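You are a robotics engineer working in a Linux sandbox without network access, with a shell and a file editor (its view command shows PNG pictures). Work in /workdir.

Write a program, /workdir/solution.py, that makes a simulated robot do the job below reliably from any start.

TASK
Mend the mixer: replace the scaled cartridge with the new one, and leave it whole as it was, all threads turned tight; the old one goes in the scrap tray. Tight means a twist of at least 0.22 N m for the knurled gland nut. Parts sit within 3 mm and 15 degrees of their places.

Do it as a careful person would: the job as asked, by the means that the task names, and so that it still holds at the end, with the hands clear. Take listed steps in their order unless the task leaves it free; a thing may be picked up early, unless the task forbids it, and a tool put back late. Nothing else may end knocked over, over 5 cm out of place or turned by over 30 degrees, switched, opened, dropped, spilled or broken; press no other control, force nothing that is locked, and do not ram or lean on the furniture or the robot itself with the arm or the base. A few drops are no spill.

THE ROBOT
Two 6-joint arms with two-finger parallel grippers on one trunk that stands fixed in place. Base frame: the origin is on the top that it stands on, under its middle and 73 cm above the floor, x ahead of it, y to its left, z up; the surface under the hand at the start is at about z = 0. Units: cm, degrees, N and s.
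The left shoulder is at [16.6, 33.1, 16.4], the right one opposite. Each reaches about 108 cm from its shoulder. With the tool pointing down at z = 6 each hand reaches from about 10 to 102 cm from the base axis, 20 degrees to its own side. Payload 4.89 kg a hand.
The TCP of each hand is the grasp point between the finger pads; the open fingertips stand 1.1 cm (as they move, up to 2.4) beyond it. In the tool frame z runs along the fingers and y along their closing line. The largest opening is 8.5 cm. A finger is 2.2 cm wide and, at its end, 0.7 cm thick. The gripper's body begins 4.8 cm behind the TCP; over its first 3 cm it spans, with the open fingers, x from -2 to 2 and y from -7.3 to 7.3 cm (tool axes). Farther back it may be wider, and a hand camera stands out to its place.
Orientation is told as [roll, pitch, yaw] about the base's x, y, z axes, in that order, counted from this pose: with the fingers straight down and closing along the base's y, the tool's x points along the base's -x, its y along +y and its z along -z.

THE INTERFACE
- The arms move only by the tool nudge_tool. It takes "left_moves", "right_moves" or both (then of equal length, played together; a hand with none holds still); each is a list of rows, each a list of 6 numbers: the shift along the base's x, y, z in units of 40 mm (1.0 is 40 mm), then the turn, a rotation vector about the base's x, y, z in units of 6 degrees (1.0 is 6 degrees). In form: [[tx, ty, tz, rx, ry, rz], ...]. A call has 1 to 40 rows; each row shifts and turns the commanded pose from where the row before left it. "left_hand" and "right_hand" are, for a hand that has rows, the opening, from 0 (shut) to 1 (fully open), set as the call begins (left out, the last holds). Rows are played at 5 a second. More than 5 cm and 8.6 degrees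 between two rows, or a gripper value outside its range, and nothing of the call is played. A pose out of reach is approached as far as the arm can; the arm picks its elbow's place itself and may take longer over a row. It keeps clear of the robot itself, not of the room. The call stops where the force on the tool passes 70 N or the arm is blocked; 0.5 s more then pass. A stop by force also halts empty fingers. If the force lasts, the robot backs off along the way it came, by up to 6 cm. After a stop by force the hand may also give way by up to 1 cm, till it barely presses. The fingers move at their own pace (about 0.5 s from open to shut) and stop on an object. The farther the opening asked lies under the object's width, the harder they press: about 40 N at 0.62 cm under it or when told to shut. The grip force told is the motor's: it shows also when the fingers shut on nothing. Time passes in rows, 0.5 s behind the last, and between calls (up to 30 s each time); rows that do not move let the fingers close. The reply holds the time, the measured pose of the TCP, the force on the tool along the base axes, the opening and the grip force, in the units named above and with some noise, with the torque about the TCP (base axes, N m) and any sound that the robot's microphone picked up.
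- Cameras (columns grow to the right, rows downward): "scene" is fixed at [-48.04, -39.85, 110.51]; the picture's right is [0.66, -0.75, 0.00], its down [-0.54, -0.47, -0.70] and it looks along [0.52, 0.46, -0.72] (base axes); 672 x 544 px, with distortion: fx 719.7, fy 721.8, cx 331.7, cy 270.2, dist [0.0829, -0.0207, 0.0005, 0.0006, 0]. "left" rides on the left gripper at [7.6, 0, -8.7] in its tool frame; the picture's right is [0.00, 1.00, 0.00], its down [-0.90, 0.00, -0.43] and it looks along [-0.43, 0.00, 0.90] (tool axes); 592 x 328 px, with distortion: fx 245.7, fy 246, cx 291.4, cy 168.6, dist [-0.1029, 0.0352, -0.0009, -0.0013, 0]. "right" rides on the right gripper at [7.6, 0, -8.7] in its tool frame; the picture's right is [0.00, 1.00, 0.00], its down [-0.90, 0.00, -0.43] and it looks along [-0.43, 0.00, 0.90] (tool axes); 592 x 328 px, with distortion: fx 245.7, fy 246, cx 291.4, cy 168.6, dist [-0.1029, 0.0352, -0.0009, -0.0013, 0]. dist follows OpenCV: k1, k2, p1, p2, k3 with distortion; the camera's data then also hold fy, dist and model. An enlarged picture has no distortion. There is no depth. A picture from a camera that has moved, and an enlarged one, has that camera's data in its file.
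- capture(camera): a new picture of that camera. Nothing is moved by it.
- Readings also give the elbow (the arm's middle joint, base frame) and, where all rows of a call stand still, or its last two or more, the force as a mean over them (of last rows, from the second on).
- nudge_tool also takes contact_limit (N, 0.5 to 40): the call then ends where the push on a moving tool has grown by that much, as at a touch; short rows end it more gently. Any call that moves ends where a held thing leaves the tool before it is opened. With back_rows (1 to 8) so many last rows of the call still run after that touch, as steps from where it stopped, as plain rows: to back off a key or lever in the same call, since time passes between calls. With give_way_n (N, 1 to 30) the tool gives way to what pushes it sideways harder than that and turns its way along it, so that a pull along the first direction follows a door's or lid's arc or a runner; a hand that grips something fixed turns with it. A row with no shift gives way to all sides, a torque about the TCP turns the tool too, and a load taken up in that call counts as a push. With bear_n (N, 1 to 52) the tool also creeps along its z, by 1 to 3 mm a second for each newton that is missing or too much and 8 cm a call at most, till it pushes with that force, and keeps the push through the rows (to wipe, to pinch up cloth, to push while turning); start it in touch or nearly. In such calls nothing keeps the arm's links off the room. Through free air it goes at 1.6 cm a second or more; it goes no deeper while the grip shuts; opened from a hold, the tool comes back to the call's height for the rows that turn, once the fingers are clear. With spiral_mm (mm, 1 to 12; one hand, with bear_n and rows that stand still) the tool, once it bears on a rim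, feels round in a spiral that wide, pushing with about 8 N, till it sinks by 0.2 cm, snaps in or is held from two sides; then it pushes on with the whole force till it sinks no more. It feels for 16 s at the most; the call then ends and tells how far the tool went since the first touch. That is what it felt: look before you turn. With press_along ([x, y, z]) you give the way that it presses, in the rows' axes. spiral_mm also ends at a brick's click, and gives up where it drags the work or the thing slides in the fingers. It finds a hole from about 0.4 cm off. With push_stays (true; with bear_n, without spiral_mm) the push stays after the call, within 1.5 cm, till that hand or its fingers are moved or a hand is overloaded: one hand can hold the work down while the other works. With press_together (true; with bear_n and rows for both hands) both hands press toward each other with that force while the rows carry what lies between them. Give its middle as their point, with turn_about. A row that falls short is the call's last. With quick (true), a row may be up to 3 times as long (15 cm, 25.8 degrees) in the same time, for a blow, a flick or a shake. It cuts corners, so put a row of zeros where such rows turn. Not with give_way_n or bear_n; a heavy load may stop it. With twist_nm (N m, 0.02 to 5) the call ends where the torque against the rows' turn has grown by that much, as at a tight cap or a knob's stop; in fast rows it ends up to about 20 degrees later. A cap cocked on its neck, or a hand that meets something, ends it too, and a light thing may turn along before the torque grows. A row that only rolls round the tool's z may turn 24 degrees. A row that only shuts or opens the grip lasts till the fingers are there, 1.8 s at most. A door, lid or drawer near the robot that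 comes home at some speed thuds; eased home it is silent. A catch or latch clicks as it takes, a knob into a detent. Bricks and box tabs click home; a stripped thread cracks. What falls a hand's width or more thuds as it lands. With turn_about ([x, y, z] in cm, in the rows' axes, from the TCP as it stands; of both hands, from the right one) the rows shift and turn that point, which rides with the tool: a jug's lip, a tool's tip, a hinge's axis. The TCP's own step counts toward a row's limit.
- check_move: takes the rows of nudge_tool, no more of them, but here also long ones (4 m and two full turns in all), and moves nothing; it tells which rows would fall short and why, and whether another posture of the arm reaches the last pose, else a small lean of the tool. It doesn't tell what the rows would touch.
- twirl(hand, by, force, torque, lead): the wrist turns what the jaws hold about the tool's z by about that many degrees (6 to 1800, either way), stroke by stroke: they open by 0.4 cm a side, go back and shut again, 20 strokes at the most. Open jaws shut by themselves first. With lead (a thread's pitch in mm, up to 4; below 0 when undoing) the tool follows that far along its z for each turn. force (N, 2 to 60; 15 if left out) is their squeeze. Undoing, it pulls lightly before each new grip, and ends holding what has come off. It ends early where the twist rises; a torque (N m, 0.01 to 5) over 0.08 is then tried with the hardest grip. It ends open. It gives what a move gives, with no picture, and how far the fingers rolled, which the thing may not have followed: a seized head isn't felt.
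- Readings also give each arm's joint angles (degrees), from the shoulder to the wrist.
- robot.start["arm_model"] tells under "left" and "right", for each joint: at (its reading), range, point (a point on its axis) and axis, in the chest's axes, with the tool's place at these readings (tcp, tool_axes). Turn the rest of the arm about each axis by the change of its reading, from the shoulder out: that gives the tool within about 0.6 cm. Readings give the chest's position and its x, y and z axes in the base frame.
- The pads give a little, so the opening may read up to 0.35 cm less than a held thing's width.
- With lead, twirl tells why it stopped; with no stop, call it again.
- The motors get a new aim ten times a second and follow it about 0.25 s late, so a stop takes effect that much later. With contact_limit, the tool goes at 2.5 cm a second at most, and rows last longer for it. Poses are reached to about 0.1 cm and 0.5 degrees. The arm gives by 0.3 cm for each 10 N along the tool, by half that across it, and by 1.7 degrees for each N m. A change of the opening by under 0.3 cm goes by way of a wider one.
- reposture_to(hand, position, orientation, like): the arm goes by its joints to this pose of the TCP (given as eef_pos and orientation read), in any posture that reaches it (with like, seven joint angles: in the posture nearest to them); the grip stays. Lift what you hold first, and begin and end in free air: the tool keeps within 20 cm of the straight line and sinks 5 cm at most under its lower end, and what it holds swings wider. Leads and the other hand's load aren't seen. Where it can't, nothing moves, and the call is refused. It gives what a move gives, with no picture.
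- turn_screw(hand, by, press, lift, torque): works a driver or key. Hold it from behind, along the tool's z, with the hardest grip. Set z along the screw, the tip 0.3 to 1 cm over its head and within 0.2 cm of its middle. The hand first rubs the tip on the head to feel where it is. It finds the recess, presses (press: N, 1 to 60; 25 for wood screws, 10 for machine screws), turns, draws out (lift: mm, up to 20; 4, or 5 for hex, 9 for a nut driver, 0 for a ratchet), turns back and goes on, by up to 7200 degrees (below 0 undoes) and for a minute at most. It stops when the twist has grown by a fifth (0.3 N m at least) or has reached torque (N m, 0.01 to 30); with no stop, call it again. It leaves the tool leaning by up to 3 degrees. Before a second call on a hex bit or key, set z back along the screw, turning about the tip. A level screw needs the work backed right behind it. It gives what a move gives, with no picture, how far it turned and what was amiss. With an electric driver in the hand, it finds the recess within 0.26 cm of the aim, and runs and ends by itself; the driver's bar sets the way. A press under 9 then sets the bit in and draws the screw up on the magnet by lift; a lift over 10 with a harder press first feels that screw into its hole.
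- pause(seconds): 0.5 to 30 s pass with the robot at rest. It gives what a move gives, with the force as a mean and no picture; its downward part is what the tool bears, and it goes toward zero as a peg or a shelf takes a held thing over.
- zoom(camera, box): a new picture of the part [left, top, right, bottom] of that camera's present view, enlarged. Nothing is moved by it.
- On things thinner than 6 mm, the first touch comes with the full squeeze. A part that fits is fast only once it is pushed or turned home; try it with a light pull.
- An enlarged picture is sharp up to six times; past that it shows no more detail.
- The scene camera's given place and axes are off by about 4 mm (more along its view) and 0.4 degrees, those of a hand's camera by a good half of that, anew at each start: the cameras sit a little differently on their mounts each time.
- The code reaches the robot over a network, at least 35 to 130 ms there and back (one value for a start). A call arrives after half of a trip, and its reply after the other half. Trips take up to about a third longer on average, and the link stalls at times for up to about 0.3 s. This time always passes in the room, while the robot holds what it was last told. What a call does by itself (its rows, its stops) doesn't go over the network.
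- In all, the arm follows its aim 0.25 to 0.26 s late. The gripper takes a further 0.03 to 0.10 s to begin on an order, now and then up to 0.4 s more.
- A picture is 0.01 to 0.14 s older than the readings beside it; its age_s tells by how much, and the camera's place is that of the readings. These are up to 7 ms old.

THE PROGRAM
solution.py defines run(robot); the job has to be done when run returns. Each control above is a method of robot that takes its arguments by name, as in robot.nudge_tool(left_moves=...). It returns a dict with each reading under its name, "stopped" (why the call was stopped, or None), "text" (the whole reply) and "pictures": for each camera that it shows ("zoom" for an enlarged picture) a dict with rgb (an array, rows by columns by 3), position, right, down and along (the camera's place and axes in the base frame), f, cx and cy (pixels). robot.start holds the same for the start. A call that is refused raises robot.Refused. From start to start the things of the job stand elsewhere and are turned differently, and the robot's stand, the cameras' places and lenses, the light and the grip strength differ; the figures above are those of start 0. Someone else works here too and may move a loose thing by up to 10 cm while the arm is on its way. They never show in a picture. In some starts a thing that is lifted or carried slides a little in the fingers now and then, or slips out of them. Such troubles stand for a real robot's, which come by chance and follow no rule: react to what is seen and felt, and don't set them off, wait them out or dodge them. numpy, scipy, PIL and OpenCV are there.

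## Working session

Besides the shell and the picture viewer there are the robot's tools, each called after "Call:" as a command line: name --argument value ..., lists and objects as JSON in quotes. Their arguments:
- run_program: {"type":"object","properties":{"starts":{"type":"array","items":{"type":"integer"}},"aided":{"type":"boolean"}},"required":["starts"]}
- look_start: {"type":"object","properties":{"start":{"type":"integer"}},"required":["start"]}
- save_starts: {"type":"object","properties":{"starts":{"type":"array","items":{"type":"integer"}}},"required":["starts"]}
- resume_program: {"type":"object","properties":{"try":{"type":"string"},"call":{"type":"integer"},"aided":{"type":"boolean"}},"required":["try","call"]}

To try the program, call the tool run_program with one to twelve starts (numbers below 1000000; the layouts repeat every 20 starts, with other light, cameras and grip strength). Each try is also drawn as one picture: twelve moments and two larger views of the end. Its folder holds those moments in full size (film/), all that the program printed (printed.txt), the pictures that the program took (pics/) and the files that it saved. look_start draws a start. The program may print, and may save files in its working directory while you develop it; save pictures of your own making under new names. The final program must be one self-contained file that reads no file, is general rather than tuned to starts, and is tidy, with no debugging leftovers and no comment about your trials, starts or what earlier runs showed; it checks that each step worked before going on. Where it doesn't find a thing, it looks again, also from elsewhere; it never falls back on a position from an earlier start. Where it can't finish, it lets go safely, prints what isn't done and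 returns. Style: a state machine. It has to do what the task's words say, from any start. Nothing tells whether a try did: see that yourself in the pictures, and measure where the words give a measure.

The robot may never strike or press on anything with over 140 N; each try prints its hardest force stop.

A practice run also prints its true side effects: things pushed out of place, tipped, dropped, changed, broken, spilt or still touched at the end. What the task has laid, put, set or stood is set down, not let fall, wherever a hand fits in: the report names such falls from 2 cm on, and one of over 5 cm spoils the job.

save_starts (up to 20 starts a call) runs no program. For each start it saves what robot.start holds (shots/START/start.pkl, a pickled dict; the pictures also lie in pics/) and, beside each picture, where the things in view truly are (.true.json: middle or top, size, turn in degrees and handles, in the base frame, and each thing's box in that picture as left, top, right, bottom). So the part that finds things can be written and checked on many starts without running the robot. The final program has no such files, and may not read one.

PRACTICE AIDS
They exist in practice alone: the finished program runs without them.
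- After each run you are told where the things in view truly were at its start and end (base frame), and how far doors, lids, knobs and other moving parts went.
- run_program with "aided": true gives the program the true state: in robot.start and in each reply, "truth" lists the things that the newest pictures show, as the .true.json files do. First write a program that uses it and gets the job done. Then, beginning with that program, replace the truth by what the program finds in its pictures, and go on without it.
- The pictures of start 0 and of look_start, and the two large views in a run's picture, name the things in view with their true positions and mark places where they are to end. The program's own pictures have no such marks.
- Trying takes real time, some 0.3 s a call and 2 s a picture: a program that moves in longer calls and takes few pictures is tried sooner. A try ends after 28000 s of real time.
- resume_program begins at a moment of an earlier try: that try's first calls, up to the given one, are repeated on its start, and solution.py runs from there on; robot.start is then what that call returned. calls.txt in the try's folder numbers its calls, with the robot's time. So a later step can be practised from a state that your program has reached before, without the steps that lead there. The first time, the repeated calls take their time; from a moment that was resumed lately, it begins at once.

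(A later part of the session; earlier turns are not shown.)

```bash
cd /workdir; cat src/35_finding.py src/40_arm.py
```

```text
# ---------------------------------------------------------------- finding

CELL = .5
MAP = grid(np.arange(-5, 72, CELL), np.arange(-55, 58, CELL))
MARKS = [(disc(.39), (x, y, .9)) for x in (-3.8, 3.8) for y in (-5.8, 5.8)] + [(disc(.47), (-.08, 0, 11.14))]


def table_tint(views):
    """The table fills most of the space before the robot."""
    points = grid(np.arange(10, 45), np.arange(-25, 35))
    return np.median(np.concatenate([sample(view.tints, view.project(points))[view.shows(points)] for view in views]), 0)


def share(views, colour, points):
    """For each point, in what share of the pictures that show it it has a colour."""
    shown = np.array([view.shows(points) for view in views])
    hits = np.array([sample(view.coloured(colour), view.project(points)) for view in views])
    return ((hits * shown).sum(0) / np.maximum(shown.sum(0), 1)).astype(np.float32)


def find_box(inside, around, size, least):
    """The pose of the rectangle that has most of one map inside it and of another round it, or None."""
    span = np.arange(-(half := int(math.hypot(*size[:2]) / 2 / CELL) + 4), half + 1) * CELL
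    best, found = least, None
    for yaw in range(-90, 90, 2):
        gap = beyond(frame(rotation=turn('z', yaw)), size, grid(span, span))
        means = [cv2.filter2D(image, -1, zone / np.float32(zone.sum()), borderType=cv2.BORDER_CONSTANT)
                 for image, zone in ((inside, gap < 0), (around, np.abs(gap - .75) < .75))]
        score = means[0] * means[1]
        if score.max() > best:
            best, found = score.max(), frame(MAP.reshape(-1, 3)[score.argmax()], turn('z', yaw))
    return found


def find_bare(views):
    """A map of where any picture shows the table itself."""
    return np.float32(share(views, 'table', MAP) > .1)


def find_tray(views):
    red = share(views, 'red', MAP + TRAY[2] * UP)
    return find_box(red, 1 - red, TRAY, .5)


def find_leaflet(bare):
    return find_box(1 - bare, bare, LEAFLET, .3)


def find_plate(views, bare):
    return find_box(share(views, 'dark', MAP + PLATE[2] * UP), bare, PLATE, .25)


def slide(shape, pose, view, reach, step):
    """The pose, moved over the table to where the shape matches best, and that match."""
    shifts = grid(*[np.arange(-reach, reach + step / 2, step)] * 2).reshape(-1, 3)
    scores = sweep(shape, pose, view, shifts, max(1.5, round(step * view.scale(pose[:3, 3]))))
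    return frame(shifts[scores.argmax()]) @ pose, scores.max()


def sight_marks(view, mixer):
    """The plate's screws and the lever's dot: where each is on the mixer, and where in the picture."""
    for shape, point in MARKS:
        pose, _ = slide(shape, frame(apply(mixer, point)), view, 1., .08)
        pose = settle(shape, pose, [view], (.3, .3, 0, 0, 0, 0), .08)
        if match(shape, pose, view) > .62:
            yield view, point, view.project(pose[:3, 3])


def calibrate(sightings, mixer):
    """The camera's mount and the mixer's pose that agree best with the sightings, and how many of them agree."""
    def poses(values):
        return (HAND_CAMERA @ frame(values[:3], turn('xyz', *values[3:6])),
                frame((*values[6:8], 0)) @ mixer @ frame(rotation=turn('z', values[8])))

    def misses(values):
        mount, pose = poses(values)
        for view, _, _ in sightings:
            view.remount(mount)
        pixels = [view.project(apply(pose, point)) - pixel for view, point, pixel in sightings]
        return np.r_[np.ravel(pixels) / .4, values / (.2, .2, .33, .25, .25, .25, 1, 1, 3)]

    best = least_squares(misses, np.zeros(9), loss='soft_l1').x
    return *poses(best), int((np.abs(misses(best)[:-9]).reshape(-1, 2).max(1) < 3).sum())


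def face_spout(mixer, view):
    """Of the plate's two ways round, the one in which the lever points along -x, as the spout does."""
    return max((mixer @ frame(rotation=turn('z', yaw)) for yaw in (0, 180)),
               key=lambda pose: slide(LEVER.shape, pose @ frame(LEVER.seat * UP), view, 1., .1)[1])


def middle(kind, pose):
    return apply(pose, kind.shape.high[2] / 2 * UP)


def put_down(kind, rotation, point, level):
    """The pose of a part that is turned so and rests on a level, with its middle over a point."""
    lowest = (kind.shape.points @ rotation[2]).min()
    return frame(at_height(point - middle(kind, frame(rotation=rotation)), level - lowest), rotation)


def resting_turns(kind):
    for tilt, roll in ((0, 0), *kind.rests):
        for yaw in range(0, 360 if tilt % 180 else max(kind.period, 1), 15):
            yield turn('ZYZ', yaw, tilt, roll)


def patches(kind, view, room):
    """Where the table holds patches of a part's colour and size that nothing else accounts for."""
    mask = np.uint8(view.coloured(kind.colour))
    for solid in room.tall_things(but=kind):
        mask[solid.shadow(view, 1) > 0] = 0
    gap = 2 * int(.15 * view.f / view.eye[2]) + 1
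    _, _, stats, centres = cv2.connectedComponentsWithStats(cv2.morphologyEx(mask, cv2.MORPH_OPEN, np.ones((gap, gap))))
    for area, point in zip(stats[1:, cv2.CC_STAT_AREA], view.on_level(centres[1:], 1.5)):
        inside = (point[:2] > MAP[0, 0, :2]).all() and (point[:2] < MAP[-1, -1, :2]).all()
        if inside and 1 < area / view.scale(point) ** 2 < 40 and view.shows(point):
            yield point


def refit(kind, pose, view, reach):
    """The pose of a part that rests about so, within some reach, and its match."""
    lying = abs(pose[2, 2]) < .9
    lean = 5 if lying and kind.period else 0
    pose, _ = slide(kind.shape, pose, view, reach, reach / 12)
    for near in (.3, .1):
        pose = settle(kind.shape, pose, [view], (.4, .4, 0, lean, lean, 10 if lying or kind.period else 0), near)
    return pose, match(kind.shape, pose, view)


def best(fits):
    return max(fits, key=lambda fit: fit[1], default=(None, 0.))


def find_resting(kind, point, view, room):
    """The pose of a part that rests in any way near a point, and its match."""
    rough = [slide(kind.shape, put_down(kind, rotation, point, room.level(point)), view, 2.4, .2) for rotation in resting_turns(kind)]
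    return best(refit(kind, pose, view, .6) for pose, _ in sorted(rough, key=lambda fit: -fit[1])[:8])


def find_on_mixer(kind, view, room):
    """The pose of a part that sits on the mixer's axis, home or not, and its match."""
    lifts = np.outer(np.arange(-.2, 3.6, .05), UP)
    rough = []
    for yaw in range(0, max(kind.period, 1), 15):
        pose = room.seat(kind) @ frame(rotation=turn('z', yaw))
        scores = sweep(kind.shape, pose, view, lifts, 2.)
        rough.append((frame(lifts[scores.argmax()]) @ pose, scores.max()))
    body = [(BODY, room.mixer)]
    pose = settle(kind.shape, best(rough)[0], [view], (.01, .01, .3, .3, .3, 8 if kind.period else 0), .1, others=body)
    return pose, match(kind.shape, pose, view, body)


def find_in_hand(kind, pose, view):
    """The pose of a held part that should be about there, and its match.

    It slides mostly along the fingers; more than that is believed only if it matches clearly better.
    """
    axes, spin = view.tool[:3, :3], 5 if kind.period else 0
    fits = []
    for across, freedom, doubt in ((0, (.01, .04, .3, 0, 0, spin), 0), (.6, (.2, .04, .3, 1, 6, spin), .08)):
        shifts = grid(np.arange(-across, across + .01, .075), np.arange(-.9, .91, .075)).reshape(-1, 3)[:, (0, 2, 1)] @ axes.T
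        fit = frame(shifts[sweep(kind.shape, pose, view, shifts, 2.).argmax()]) @ pose
        fit = settle(kind.shape, fit, [view], freedom, .1, axes)
        fits.append((fit, match(kind.shape, fit, view) - doubt))
    return best(fits)


# ---------------------------------------------------------------- the arms

WIDEST = 8.5
FINGERS_DOWN = np.diag([-1., 1., -1.])
WRIST_LENGTH, WRIST_OFFSET = 24.2, 13.3
GIVE = .04              # how far the arm gives along the tool for each N


class Slipped(Exception):
    """The part has left the fingers."""


class Stuck(Exception):
    """The job can't go on."""


@dataclass(frozen=True, eq=False)
class Stance:
    """A pose of the tool. The yaw is not wrapped, as the wrist can't turn for ever; the pitch lifts the camera's side."""
    position: np.ndarray
    yaw: float = 0.
    pitch: float = 0.

    @cached_property
    def pose(self):
        return frame(self.position, turn('ZY', self.yaw, self.pitch) @ FINGERS_DOWN)

    @property
    def height(self):
        return self.position[2]

    def at(self, height):
        return Stance(at_height(self.position, height), self.yaw, self.pitch)

    def raised(self, by):
        return self.at(self.height + by)

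    def turned_to(self, yaw):
        return Stance(self.position, yaw, self.pitch)

    def line_to(self, goal, step, angle):
        """The stances on the straight way to a goal, at most a step and an angle apart."""
        start, end = (np.r_[stance.position, stance.yaw, stance.pitch] for stance in (self, goal))
        count = math.ceil(max(np.linalg.norm((end - start)[:3]) / step, np.linalg.norm((end - start)[3:]) / angle, 1e-6))
        return [Stance(values[:3], *values[3:]) for values in np.linspace(start, end, count + 1)[1:]]


def rows_through(poses):
    return [[*((b - a)[:3, 3] / 4).tolist(), *(Rotation.from_matrix((b @ inverse(a))[:3, :3]).as_rotvec(degrees=True) / 6).tolist()]
            for a, b in zip(poses, poses[1:])]


class Arm:
    """One arm: its last readings, and the pose that it was last told to take."""
    STILL = [0.] * 6

    def __init__(self, robot, side):
        self.robot, self.side, self.sign = robot, side, 1 if side == 'right' else -1
        self.base = at_height(robot.start['arm_model'][side]['point'][0], 0)
        self.camera = Camera(HAND_CAMERA)
        self.sounds = []
        self._read(robot.start)
        self._aim_here()

    def _read(self, reply):
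        self.position = np.array(reply[f'{self.side}_eef_pos'], float)
        self.pose = frame(self.position, turn('xyz', *reply[f'{self.side}_orientation']) @ FINGERS_DOWN)
        self.opening, self.squeeze = reply[f'{self.side}_width'], reply[f'{self.side}_gripper_force']
        self.force, self.torque = np.array(reply[f'{self.side}_contact_force']), reply[f'{self.side}_ft_torque']
        self.joints = reply[f'{self.side}_joint angles']
        self.sounds += re.findall(r'\b(?:snap|pop|crack)\b', ' '.join(re.findall(r'heard:.*', reply['text'])))

    def _aim_here(self):
        about = self.sign * (self.joints[0] - self.joints[6])
        yaw = about + wrap(bearing(self.pose[:3, 1]) - 90 - about)
        self.aim = self.pose @ frame(-GIVE * (self.force @ self.pose[:3, 2]) * UP)
        self.stance = Stance(self.aim[:3, 3], yaw, math.degrees(math.asin(self.pose[2, 0])))

    def _call(self, control, **arguments):
        """Runs a control of the robot, and tells why it stopped early, if it did."""
        reply = control(**arguments)
        self._read(reply)
        stop = reply['stopped']
        if stop:
            self._aim_here()
            if 'left the tool' in stop:
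                raise Slipped
            if not {'contact_limit', 'twist_nm', 'bear_n'} & set(arguments):
                raise Stuck(f'the arm was stopped: {stop}')
        return stop

    def _nudge(self, rows, opening=None, **options):
        if opening is not None:
            options[f'{self.side}_hand'] = min(opening / WIDEST, 1.)
        return self._call(self.robot.nudge_tool, **{f'{self.side}_moves': rows}, **options)

    def heading(self, stance):
        """The way that the arm points; it is also the yaw at which the wrist's turn is in the middle of its range."""
        span = apply(stance.pose, -WRIST_LENGTH * UP) - self.base
        return bearing(span) - self.sign * math.degrees(math.asin(min(1, WRIST_OFFSET / math.hypot(*span[:2]))))

    def unwound(self, stance):
        heading = self.heading(stance)
        return stance.turned_to(heading + wrap(stance.yaw - heading))

    def balls(self, stance, opening):
        """The fingers, gripper, camera and wrist as balls: their middles and radii."""
        tip, half = fingertip(opening), opening / 2
        fingers = [(x, half + .35, tip - .4, .4) for x in (-.7, 0, .7)] + [(x, half + .4, tip - 1.3, .6) for x in (-.5, .5)]
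        fingers += [(0, half + .8, tip - 3, 1.2), (0, half + 1.4, -3, 1.6), (0, max(half + 1, 3), -6.3, 2.2)]
        body = [(0, 0, -7, 2.5), (0, 0, -12, 4.3), (0, 0, -18, 4.5), (0, 0, -WRIST_LENGTH, 5.5), (7.5, 0, -10, 3)]
        local = np.r_[fingers, np.multiply(fingers, (1, -1, 1, 1)), body]
        aside = self.sign * towards(self.heading(stance) - 90)
        bend = apply(stance.pose, -WRIST_LENGTH * UP) + 10 * self.sign * unit(np.cross(stance.pose[:3, 2], aside))
        return np.r_[apply(stance.pose, local[:, :3]), bend + np.outer((0, 6, 12, 16), aside)], np.r_[local[:, 3], [5.5] * 4]

    def allows(self, stance):
        """Whether the wrist is within its range there, and the bulk of the hand above the table."""
        middles, radii = self.balls(stance, WIDEST)
        return abs(stance.yaw - self.heading(stance)) < 166 and (middles[:, 2] - radii)[radii > 2].min() > 1

    def reaches(self, *route):
        poses = [self.aim]
        for start, goal in zip((self.stance, *route), route):
            poses += [stance.pose for stance in start.line_to(goal, 15, 30)]
        return 'every row is in reach' in self.robot.check_move(**{f'{self.side}_moves': rows_through(poses)})['text']

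    def move(self, goal, step=4., **options):
        """Moves straight to a stance, by at most a step in each row. Tells why it stopped early, if it did."""
        rows = rows_through([self.aim] + [stance.pose for stance in self.stance.line_to(goal, step, 7)])
        for first in range(0, len(rows), 40):
            if stop := self._nudge(rows[first:first + 40], **options):
                return stop
        miss = self.position - goal.position
        if np.linalg.norm(miss) > 3:
            self._aim_here()
            raise Stuck('a place is out of reach')
        trust = 0 if np.linalg.norm(self.force) > 4 else 1 if np.linalg.norm(miss) > .3 + .2 * step else .4 if step < 1 else 0
        self.stance = Stance(goal.position + trust * miss, goal.yaw, goal.pitch)
        self.aim = self.stance.pose

    def roll(self, by, **options):
        """Turns the upright tool about its axis, anticlockwise from above."""
        count = math.ceil(abs(by) / 20 + 1e-6)
        stop = self._nudge([[0, 0, 0, 0, 0, by / count / 6]] * count, **options)
        if not stop:
            self.stance = self.stance.turned_to(self.stance.yaw + by)
            self.aim = frame(self.aim[:3, 3], turn('z', by) @ self.aim[:3, :3])
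        return stop

    def set_opening(self, opening):
        self._nudge([self.STILL], opening)

    def bear(self, force, rows=(STILL,) * 3, **options):
        """Pushes along the tool with a force."""
        self._nudge(list(rows), bear_n=force, **options)
        self._aim_here()

    def wait(self, seconds):
        self._call(self.robot.pause, seconds=seconds)

    def mean_twist(self):
        """The torque that resists a clockwise turn; single readings shake too much."""
        torques = [self.torque[2]]
        for _ in range(5):
            self.wait(.5)
            torques.append(self.torque[2])
        return np.mean(torques)

    def look(self):
        return View(self.robot.capture(camera=self.side)['pictures'][self.side], self.camera, self.pose, self.opening)

    def look_at(self, point, reach):
        """An enlarged picture of all within some reach of a point."""
        lens = self.robot.start['pictures'][self.side]
        size = np.array(lens['rgb'].shape[1::-1])
        x, y, depth = apply(inverse(self.pose @ self.camera.mount), point)
        slope = np.clip(np.array([x, y]) / max(depth, 1), -1.5, 1.5)
        square = slope @ slope
        pixel = (lens['cx'], lens['cy']) + lens['f'] * slope * (1 + lens['dist'][0] * square + lens['dist'][1] * square ** 2)
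        half = size * np.clip(reach * lens['f'] / max(depth, 1) / size[1], .08, .5)
        pixel = np.clip(pixel, half, size - half)
        picture = self.robot.zoom(camera=self.side, box=[int(v) for v in (*(pixel - half), *(pixel + half))])['pictures']['zoom']
        return View(picture, self.camera, self.pose, self.opening)
```

```bash
cd /workdir; cat src/50_job.py
```

```text
# ---------------------------------------------------------------- the job

State = Enum('State', 'STOW SURVEY MEASURE SEARCH APPROACH GRIP UNSCREW LIFT SET_DOWN INSERT SCREW TIGHTEN PRESS '
                      'RELEASE CHECK RECOVER RETIRE DONE')
Goal = Enum('Goal', {'TABLE': 'standing on the table', 'TRAY': 'in the scrap tray', 'MIXER': 'fitted to the mixer'})

ERRANDS = [(NEW, Goal.TABLE), *((kind, Goal.TABLE) for kind in (LEVER, DOME, NUT, RING)), (OLD, Goal.TRAY),
           *((kind, Goal.MIXER) for kind in (NEW, RING, NUT, DOME, LEVER))]
TRIES = 10              # how often a state may be entered for one errand
SEEN = .5               # the match from which a part counts as seen
TRAVEL_HEIGHTS = (16, 21, 26, 32, 40)
LOOKOUTS = [((34, -18, 38), 0), ((30, -18, 38), 180), ((30, 6, 38), 180), ((30, 28, 38), 180), ((30, 22, 38), 0)]
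PLATE_LOOKOUTS = [((0, 0, 26), 0), ((0, 0, 17), -60), ((0, -3, 15.5), 60), ((0, 0, 17), 150), ((0, 0, 16), 0)]
YAWS = sorted(range(-165, 181, 15), key=abs)
LEAN = 30               # how far the hand leans to take a part that it is to stand up
THREAD = 7 * 360        # more than the gland nut ever needs to be turned
TIGHT = .22             # the twist at which it is tight (N m)


@dataclass(frozen=True, eq=False)
class Grasp:
    """A way to take a part: the tool's stance, the part's width there, and how the part is to rest afterwards."""
    stance: Stance
    width: float
    resting: np.ndarray
    cost: float

    @property
    def opening(self):
        return min(self.width + 2, WIDEST)


def upright(pose):
    return pose[2, 2] > .9


def lookouts(attempt):
    """Stances from which the whole table is seen; other ones at each attempt."""
    shift = 0 if attempt == 1 else 6 * towards(100 * attempt) + 6 * UP
    return [Stance(np.add(position, shift), yaw + 20 * (attempt - 1)) for position, yaw in LOOKOUTS]


class Job:
    """The state machine. Each state is the method of that name, which gives the next state."""

    def __init__(self, robot):
        self.robot, self.arm = robot, Arm(robot, 'right')
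        self.errands, self.visits = list(ERRANDS), Counter()
        self.views, self.room = [], None
        self.grasp = None
        self.held = None        # the pose of the held part in the tool frame
        self.fast = False       # whether the part just fitted was felt to go home

    def run(self):
        state = State.STOW
        try:
            while state is not State.DONE:
                self.visits[state] += 1
                if self.visits[state] > TRIES:
                    raise Stuck(f'step {state.name} failed {TRIES} times')
                try:
                    state = getattr(self, state.name.lower())()
                except Slipped:
                    state = State.RECOVER
            print('Done: the mixer is whole with its new cartridge, and the scaled one is in the tray.')
        except (Stuck, self.robot.Refused) as reason:
            self.give_up(reason)

    @property
    def kind(self):
        return self.errands[0][0]

    @property
    def goal(self):
        return self.errands[0][1]

    @property
    def pose(self):
        """Where the errand's part is."""
        return self.room.parts.get(self.kind) if self.held is None else self.arm.pose @ self.held

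    @property
    def over_seat(self):
        return self.pose[2, 3] - self.kind.seat

    # ------------------------------------------------------------ states

    def stow(self):
        """The left arm is not needed: it swings up and aside, so that the right one reaches everything."""
        left = Arm(self.robot, 'left')
        for arm in (left, self.arm):
            arm.move(arm.stance.at(42), opening=WIDEST)
        for heading in np.linspace(left.heading(left.stance), 160, 5):
            left.move(Stance(left.base + 17 * towards(heading) + WRIST_OFFSET * towards(heading - 90) + 70 * UP, 90))
        return State.SURVEY

    def survey(self):
        self.arm.move(self.arm.stance.at(max(self.arm.stance.height, 38)))
        for stance in map(self.arm.unwound, lookouts(self.visits[State.SURVEY])):
            if self.arm.reaches(stance):
                self.arm.move(stance)
                self.views.append(self.arm.look())
        if not self.views:
            return State.SURVEY
        self.arm.camera.table = table_tint(self.views)
        bare = find_bare(self.views)
        things = find_plate(self.views, bare), find_tray(self.views), find_leaflet(bare)
        if any(thing is None for thing in things):
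            return State.SURVEY
        self.room = Room(bare, *things)
        return State.MEASURE

    def measure(self):
        """Looks at the mixer from several sides, which tells both its exact place and the camera's."""
        room, sightings, agreeing = self.room, [], 0
        room.parts = {kind: room.seat(kind) for kind in (DOME, LEVER)}
        for offset, yaw in PLATE_LOOKOUTS:
            if self.go(Stance(room.mixer[:3, 3] + offset, yaw)):
                view = self.arm.look_at(apply(room.mixer, 4 * UP), 8.5)
                if not sightings:
                    room.mixer = face_spout(room.mixer, view)
                sightings += sight_marks(view, room.mixer)
                self.arm.camera.mount, room.mixer, agreeing = calibrate(sightings, room.mixer)
                room.parts = {kind: room.seat(kind) for kind in (OLD, RING, NUT, DOME, LEVER)}
        return State.SEARCH if agreeing >= 12 else State.SURVEY

    def search(self):
        """Looks for the part around where it last was, then all over the table."""
        kind, room, attempt = self.kind, self.room, self.visits[State.SEARCH]
        near = (room.mixer if self.pose is None else self.pose)[:3, 3]
        nearby = [Stance(at_height(near, 24), self.arm.stance.yaw + yaw) for yaw in (40 * (attempt - 1), 150)]
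        for stance in nearby + lookouts(attempt):
            if not self.go(stance, WIDEST):
                continue
            points = sorted(patches(kind, self.arm.look(), room), key=lambda point: apart(point, near))[:4]
            fits = [find_resting(kind, point, self.arm.look_at(point, 5), room) for point in points]
            if self.pose is not None and stance in nearby and apart(near, room.mixer[:3, 3]) < 3:
                fits.append(find_on_mixer(kind, self.arm.look_at(apply(room.mixer, 8 * UP), 5), room))
            pose, score = best(fits)
            if score > SEEN:
                room.parts[kind] = pose
                return self.judge()
        return State.SEARCH

    def approach(self):
        """Brings the open hand just over the part, and makes sure on the way that it is still there."""
        self.grasp = next((grasp for grasp in self.grasps() if self.go(grasp.stance.raised(7), WIDEST, then=grasp.stance)), None)
        if self.grasp is None:
            return State.SEARCH
        hover = apply(self.pose, self.kind.shape.points)[:, 2].max() + 3.4
        for height in (self.arm.stance.height, hover):
            if height < self.arm.stance.height:
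                self.arm.move(self.grasp.stance.at(height), .8, opening=self.grasp.opening)
            before = self.pose
            if not self.see():
                return State.SEARCH
            if apart(before[:3, 3], self.pose[:3, 3]) > .7:
                return State.APPROACH
            self.grasp = min(self.all_grasps(), key=lambda grasp: np.linalg.norm(grasp.stance.pose - self.grasp.stance.pose))
        return State.GRIP

    def grip(self):
        arm, grasp = self.arm, self.grasp
        arm.move(grasp.stance.at(arm.stance.height), .3, opening=grasp.opening)
        arm.move(grasp.stance, .3, contact_limit=6)
        if arm.position[2] < grasp.stance.height + .4:
            arm.set_opening(0)
            if self.gripping():
                self.held = inverse(arm.pose) @ self.pose
                return State.UNSCREW if self.kind is NUT and self.room.on_mixer(self.pose) else State.LIFT
            arm.set_opening(grasp.opening)
        arm.move(arm.stance.raised(6), 1.)
        return State.SEARCH

    def unscrew(self):
        """Turns the nut back in long strokes till it follows a light pull."""
        arm = self.arm
        least, most = self.stroke()
        for _ in range(math.ceil(THREAD / (most - least))):
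            self.regrip(least)
            arm.roll(most - least, twist_nm=1.2)
            if not arm.move(arm.stance.raised(.7), .1, contact_limit=6):
                return State.LIFT
        raise Stuck("the gland nut doesn't come off")

    def lift(self):
        arm = self.arm
        arm.move(arm.stance.raised(1.5), .3)
        arm.move(arm.stance.at(TRAVEL_HEIGHTS[0]), 1.5)
        ready = self.see_held() and upright(self.pose) and abs(arm.stance.pitch) < 10
        return State.INSERT if ready and self.goal is Goal.MIXER else State.SET_DOWN

    def set_down(self):
        arm, room = self.arm, self.room
        place = self.go_to_tray() if self.goal is Goal.TRAY else self.go_to_bare_place()
        if place is None:
            return State.SET_DOWN
        self.see_held()
        stance = self.stance_for(place, self.held)
        arm.move(stance.raised(2), 1.5)
        if self.goal is Goal.TRAY and not self.tray_below():
            return State.SET_DOWN
        if not arm.move(stance.raised(.6), .3, contact_limit=5):
            arm.move(stance.raised(-1.5), .12, contact_limit=4)
        self.check_grip()
        if arm.position[2] > stance.height + 1:
            room.bare[np.linalg.norm((MAP - place[:3, 3])[..., :2], axis=-1) < 3] = 0
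            return State.SET_DOWN
        return State.RELEASE

    def insert(self):
        arm, kind, seat = self.arm, self.kind, self.room.seat(self.kind)
        entry = (6.9 if kind is NEW else 11.) - kind.seat
        rest = .5 if kind is NUT else 0.
        for yaw in YAWS if not kind.period else range(0, 360, kind.period):
            place = seat @ frame(rotation=turn('z', yaw))
            stance = self.stance_for(place, self.held)
            if self.has_room(stance, [self.room.leaflet_solid()]) and self.go(stance.at(TRAVEL_HEIGHTS[0]), then=stance):
                break
        else:
            return State.SET_DOWN
        for height in (entry + 1, entry):
            if not self.see_held():
                return State.SET_DOWN
            arm.move(self.stance_for(place, self.held).raised(height), .3)
        arm.move(self.stance_for(place, self.held).raised(-.3), .15, contact_limit=5)
        self.see_held()
        if self.over_seat > rest + 1:
            arm.bear(10, spiral_mm=3)
        if kind.period and self.over_seat > .3:
            arm.bear(8, [[0, 0, 0, 0, 0, angle / 6] for angle in [2] * 5 + [-2] * 10 + [2] * 5])
        if self.over_seat > rest + .3:
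            arm.bear(10, spiral_mm=3)
        self.check_grip()
        if self.over_seat > rest + 1:
            return State.LIFT
        return State.SCREW if kind is NUT else State.PRESS

    def screw(self):
        """Runs the nut down in long strokes till it resists."""
        arm = self.arm
        least, most = self.stroke()
        for _ in range(math.ceil(THREAD / (most - least)) + 1):
            if arm.roll(least - arm.stance.yaw, twist_nm=TIGHT / 2):
                self.regrip((least + most) / 2)
                return State.TIGHTEN
            self.regrip(most)
        return State.RELEASE

    def tighten(self):
        """Turns on in small steps till the twist is well over what is asked, or the fingers slip at more than that."""
        twists = []
        for _ in range(16):
            self.arm.roll(-2.5)
            twists.append(self.arm.mean_twist())
            self.fast = max(twists) > 1.2 * TIGHT
            if twists[-1] > 1.6 * TIGHT or self.fast and twists[-1] < max(twists) / 2:
                break
        return State.RELEASE if self.fast else State.SCREW

    def press(self):
        self.arm.bear(18 if self.kind in (DOME, LEVER) else 8, [Arm.STILL] * 8)
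        self.fast = self.over_seat < .3
        return State.RELEASE

    def release(self):
        self.room.parts[self.kind], self.held = self.pose, None
        self.arm.set_opening(self.grasp.opening)
        self.arm.move(self.arm.stance.raised(6), 1.5)
        return State.CHECK

    def check(self):
        return self.judge() if self.see() else State.SEARCH

    def recover(self):
        """The part has fallen: lets it come to rest before looking for it."""
        self.room.parts[self.kind], self.held, self.fast = self.pose, None, False
        self.arm.set_opening(self.grasp.opening)
        self.arm.move(self.arm.stance.at(max(self.arm.stance.height, TRAVEL_HEIGHTS[0])), 1.5)
        self.arm.wait(2)
        return State.SEARCH

    def retire(self):
        self.arm.move(self.arm.stance.at(32), opening=WIDEST)
        return State.DONE

    def give_up(self, reason):
        """Sets down what is held, takes the hand away, and tells what is left to do."""
        try:
            if self.held is not None:
                if self.over_seat > 1 or not self.room.on_mixer(self.pose):
                    self.go_to_bare_place()
                    self.arm.move(self.arm.stance.at(1), .3, contact_limit=5)
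                self.arm.set_opening(self.grasp.opening)
            self.arm.move(self.arm.stance.at(max(self.arm.stance.height, 32)))
        except (Slipped, Stuck, self.robot.Refused) as trouble:
            print(f'Could not take the hand away: {trouble}')
        print(f'Gave up: {reason}.')
        print('Not done: ' + '; '.join(f'{kind.name} {goal.value}' for kind, goal in self.errands) + '.')

    # ------------------------------------------------------------ judging

    def judge(self):
        """Goes on to the next errand if the part is where this one wants it."""
        kind, room, pose = self.kind, self.room, self.pose
        if self.goal is Goal.TABLE:
            done = upright(pose) and not room.on_mixer(pose) and not room.in_tray(pose[:3, 3])
        elif self.goal is Goal.TRAY:
            done = room.in_tray(middle(kind, pose))
        else:
            snapped = kind is not DOME or self.arm.sounds[-1:] == ['snap']
            askew = kind.period and abs(wrap(bearing(pose[:3, 0]) - bearing(room.mixer[:3, 0]), kind.period)) > 10
            done = self.fast and snapped and room.on_mixer(pose) and abs(self.over_seat) < .35 and not askew
        self.fast = False
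        if done:
            self.errands.pop(0)
            self.visits.clear()
        return State.APPROACH if self.errands else State.RETIRE

    def see(self):
        """Looks whether the part is still about where it was, and notes exactly where."""
        kind, room = self.kind, self.room
        view = self.arm.look_at(middle(kind, self.pose), 4.5)
        if room.on_mixer(self.pose):
            pose, score = find_on_mixer(kind, view, room)
            if abs(pose[2, 3] - kind.seat) < .35:
                pose = frame(room.seat(kind)[:3, 3], turn('z', bearing((pose if kind.period else self.pose)[:3, 0])))
        else:
            pose, score = refit(kind, self.pose, view, 1.5)
        if score > SEEN - .05:
            room.parts[kind] = pose
        return score > SEEN - .05

    def gripping(self):
        return abs(self.arm.opening - self.grasp.width) < .5 and self.arm.squeeze > 8

    def check_grip(self):
        if self.arm.opening < self.grasp.width / 2 or self.arm.squeeze < 8:
            raise Slipped

    def see_held(self):
        """Looks how the part sits in the fingers now."""
        self.check_grip()
        pose, score = find_in_hand(self.kind, self.pose, self.arm.look_at(apply(self.arm.pose, UP), 3.6))
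        if score > .3:
            self.held = inverse(self.arm.pose) @ pose
        return score > .3

    def tray_below(self):
        view = self.arm.look()
        floor = apply(self.room.tray, grid(np.arange(-4, 4.1, .5), np.arange(-3, 3.1, .5)) + TRAY_FLOOR * UP)
        return self.all_coloured(view, 'red', floor.reshape(-1, 3))

    def all_coloured(self, view, colour, points):
        """Whether nearly all of the points that the held part doesn't hide have a colour."""
        hidden = Solid(self.pose, self.kind.shape.points).shadow(view, 8)
        points = points[view.shows(points) & (sample(hidden, view.project(points)) == 0)]
        return len(points) > 20 and share([view], colour, points).mean() > .96

    # ------------------------------------------------------------ planning

    def stance_for(self, pose, held):
        """The stance in which a part that is held so has that pose, as nearly as the fingers' level line allows."""
        tool = pose @ inverse(held)
        stance = Stance(np.zeros(3), bearing(tool[:3, 1]) - 90, math.degrees(math.asin(tool[2, 0])))
        return self.arm.unwound(Stance(pose[:3, 3] - apply(stance.pose, held[:3, 3]), stance.yaw, stance.pitch))

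    def clearance(self, stances, solids, opening):
        balls = [self.arm.balls(stance, opening) for stance in stances]
        if self.held is not None:
            points = apply(self.held, self.kind.shape.points[::40])
            balls += [(apply(stance.pose, points), np.zeros(len(points))) for stance in stances]
        middles, radii = (np.concatenate(column) for column in zip(*balls))
        return min((solid.distance(middles) - radii).min() for solid in solids)

    def has_room(self, stance, solids, margin=1.):
        return self.arm.allows(stance) and self.clearance([stance], solids, self.grasp.opening) > margin

    def go(self, goal, opening=None, then=None):
        """Goes up, across and down to a stance, if that is free and in reach, and so is a further one."""
        arm, goal = self.arm, self.arm.unwound(goal)
        solids, width = self.room.things(but=self.kind if self.held is not None else None), opening or arm.opening
        if self.clearance([goal], solids, width) < 0:
            return False
        for height in TRAVEL_HEIGHTS:
            up, over = (stance.at(max(stance.height, height)) for stance in (arm.stance, goal))
            if self.clearance(up.line_to(over, 2, 12), solids, width) > 1.5 and arm.reaches(up, over, goal, then or goal):
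                if up.height > arm.stance.height + .3:
                    arm.move(up, 2.5)
                arm.move(over, opening=opening)
                if over.height > goal.height:
                    arm.move(goal, 2.5)
                return True
        return False

    def all_grasps(self):
        kind, pose = self.kind, self.pose
        grasps = upright_grasps(kind, pose) if upright(pose) else fallen_grasps(kind, pose, self.goal is not Goal.TRAY)
        return [replace(grasp, stance=self.arm.unwound(grasp.stance)) for grasp in grasps]

    def grasps(self):
        """The ways to take the part that leave the hand room, the best first."""
        solids = [self.room.leaflet_solid()] if self.room.on_mixer(self.pose) else self.room.things(but=self.kind)
        room = {grasp: self.clearance([grasp.stance], solids, grasp.opening) for grasp in self.all_grasps() if self.arm.allows(grasp.stance)}
        return sorted((grasp for grasp in room if room[grasp] > -.2), key=lambda grasp: grasp.cost - min(room[grasp], 1.5))

    def go_to_bare_place(self):
        """Takes the held part over a free place near the mixer, and gives its pose there; None if that is taken."""
        room, kind = self.room, self.kind
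        solids = room.things(but=kind)
        points = MAP[::2, ::2][cv2.distanceTransform(np.uint8(room.bare), cv2.DIST_L2, 5)[::2, ::2] * CELL > 5]
        points = points[np.min([solid.distance(points) for solid in solids], 0) > 6.5]
        points = points[np.min([np.linalg.norm(points - self.arm.base * (abs(k), k, 0), axis=1) for k in (-1, 0, 1)], 0) > 22]
        for point in sorted(points, key=lambda point: apart(point, room.mixer[:3, 3])):
            for yaw in (0, 90, -90, 180):
                place = put_down(kind, turn('z', yaw) @ self.grasp.resting, point, 0)
                stance = self.stance_for(place, self.held)
                if self.has_room(stance, solids, 3) and self.go(stance.at(TRAVEL_HEIGHTS[0]), then=stance):
                    around = point + grid(*[np.arange(-3.5, 3.6, .5)] * 2).reshape(-1, 3)
                    if self.all_coloured(self.arm.look(), 'table', around):
                        return place
                    room.bare[np.linalg.norm(MAP - point, axis=-1) < 3] = 0
                    return None
        raise Stuck('there is no free place on the table')

    def go_to_tray(self):
        """Takes the held part over the tray, and gives its pose in it; None if the tray is not where it was."""
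        room, kind = self.room, self.kind
        for yaw in YAWS:
            place = put_down(kind, turn('z', yaw) @ self.grasp.resting, room.tray[:3, 3], TRAY_FLOOR)
            stance = self.stance_for(place, self.held)
            if self.has_room(stance, room.things(but=kind), .3) and self.go(stance.at(22), then=stance):
                break
        tray = find_tray([self.arm.look()])
        for stance in lookouts(self.visits[State.SET_DOWN]):
            if tray is None and self.go(stance):
                tray = find_tray([self.arm.look()])
        if tray is not None:
            moved, room.tray = apart(tray[:3, 3], room.tray[:3, 3]), tray
            if moved < 1.5 and apart(self.pose[:3, 3], place[:3, 3]) < 1.5:
                return place

    def stroke(self):
        """The least and the greatest yaw between which the hand can turn freely on the mixer."""
        arm, room = self.arm, self.room
        low = Stance(at_height(room.mixer[:3, 3], NUT.seat + NUT.hold))
        solids = [room.leaflet_solid()] + [Solid(pose, kind.shape.points) for kind, pose in room.parts.items() if not room.on_mixer(pose)]
        yaws = arm.heading(low) + np.arange(-160, 161, 20)
        runs = itertools.groupby(yaws, lambda yaw: self.has_room(low.turned_to(yaw), solids, 0))
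        longest = max((list(run) for free, run in runs if free), key=len, default=[])
        if len(longest) < 5:
            raise Stuck('there is no room to turn the gland nut')
        return longest[0], longest[-1]

    def regrip(self, yaw):
        """Takes the nut anew, at another yaw."""
        arm = self.arm
        foot = self.room.seat(NUT)[:3, 3] + .2 * UP
        arm.set_opening(self.grasp.opening)
        arm.roll(yaw - arm.stance.yaw)
        arm.move(Stance(foot + NUT.hold * UP, yaw), .3)
        arm.set_opening(0)
        self.check_grip()
        self.held = inverse(arm.pose) @ frame(foot, turn('z', yaw) @ self.grasp.resting)


def upright_grasps(kind, pose):
    """From straight above; the lever only with its arm between the fingers."""
    yaws = [bearing(pose[:3, 0]) + yaw for yaw in (0, 15, -15, 180)] if kind is LEVER else YAWS
    return [Grasp(Stance(pose[:3, 3] + kind.hold * UP, yaw), kind.width, turn('z', bearing(pose[:3, 0]) - yaw), .01 * rank)
            for rank, yaw in enumerate(yaws)]


def fallen_grasps(kind, pose, to_stand):
    """Leaning grasps that stand a part up, or lay it on its side if it is upside down; plain ones that only move it."""
    point, width = kind.waist
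    tilt, yaws = angle_between(pose[:3, 2], UP), [bearing(pose[:3, 2]) + 180]
    if tilt > 135:
        point = at_height(point, kind.shape.high[2] / 2)
        tilt, yaws = 90, [bearing(pose[:3, 0]) + yaw for yaw in (90, -90)] if kind is LEVER else YAWS
    ways = [(yaw + flip, 0, 0, 1.) for yaw in yaws for flip in (0, 180)] + [(yaw, -LEAN, tilt, 0.) for yaw in yaws if to_stand]
    grasps = []
    for rank, (yaw, pitch, swing, cost) in enumerate(ways):
        resting = turn('YZ', swing, -yaw) @ pose[:3, :3]
        depth = min(grip_depth(kind, pose[:3, :3], point, pitch), grip_depth(kind, resting, point, pitch + swing))
        position = apply(Stance(apply(pose, point), yaw, pitch).pose, (depth - fingertip(width)) * UP)
        grasps.append(Grasp(Stance(position, yaw, pitch), width, resting, cost + .001 * rank))
    return grasps


def grip_depth(kind, rotation, point, pitch):
    """How far fingers with that pitch can reach past a point of a resting part and still clear the table."""
    height = apply(put_down(kind, rotation, np.zeros(3), 0), point)[2]
    return min((height - .1 - 1.1 * abs(math.sin(math.radians(pitch)))) / math.cos(math.radians(pitch)), 1.2)


def run(robot):
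    Job(robot).run()
```

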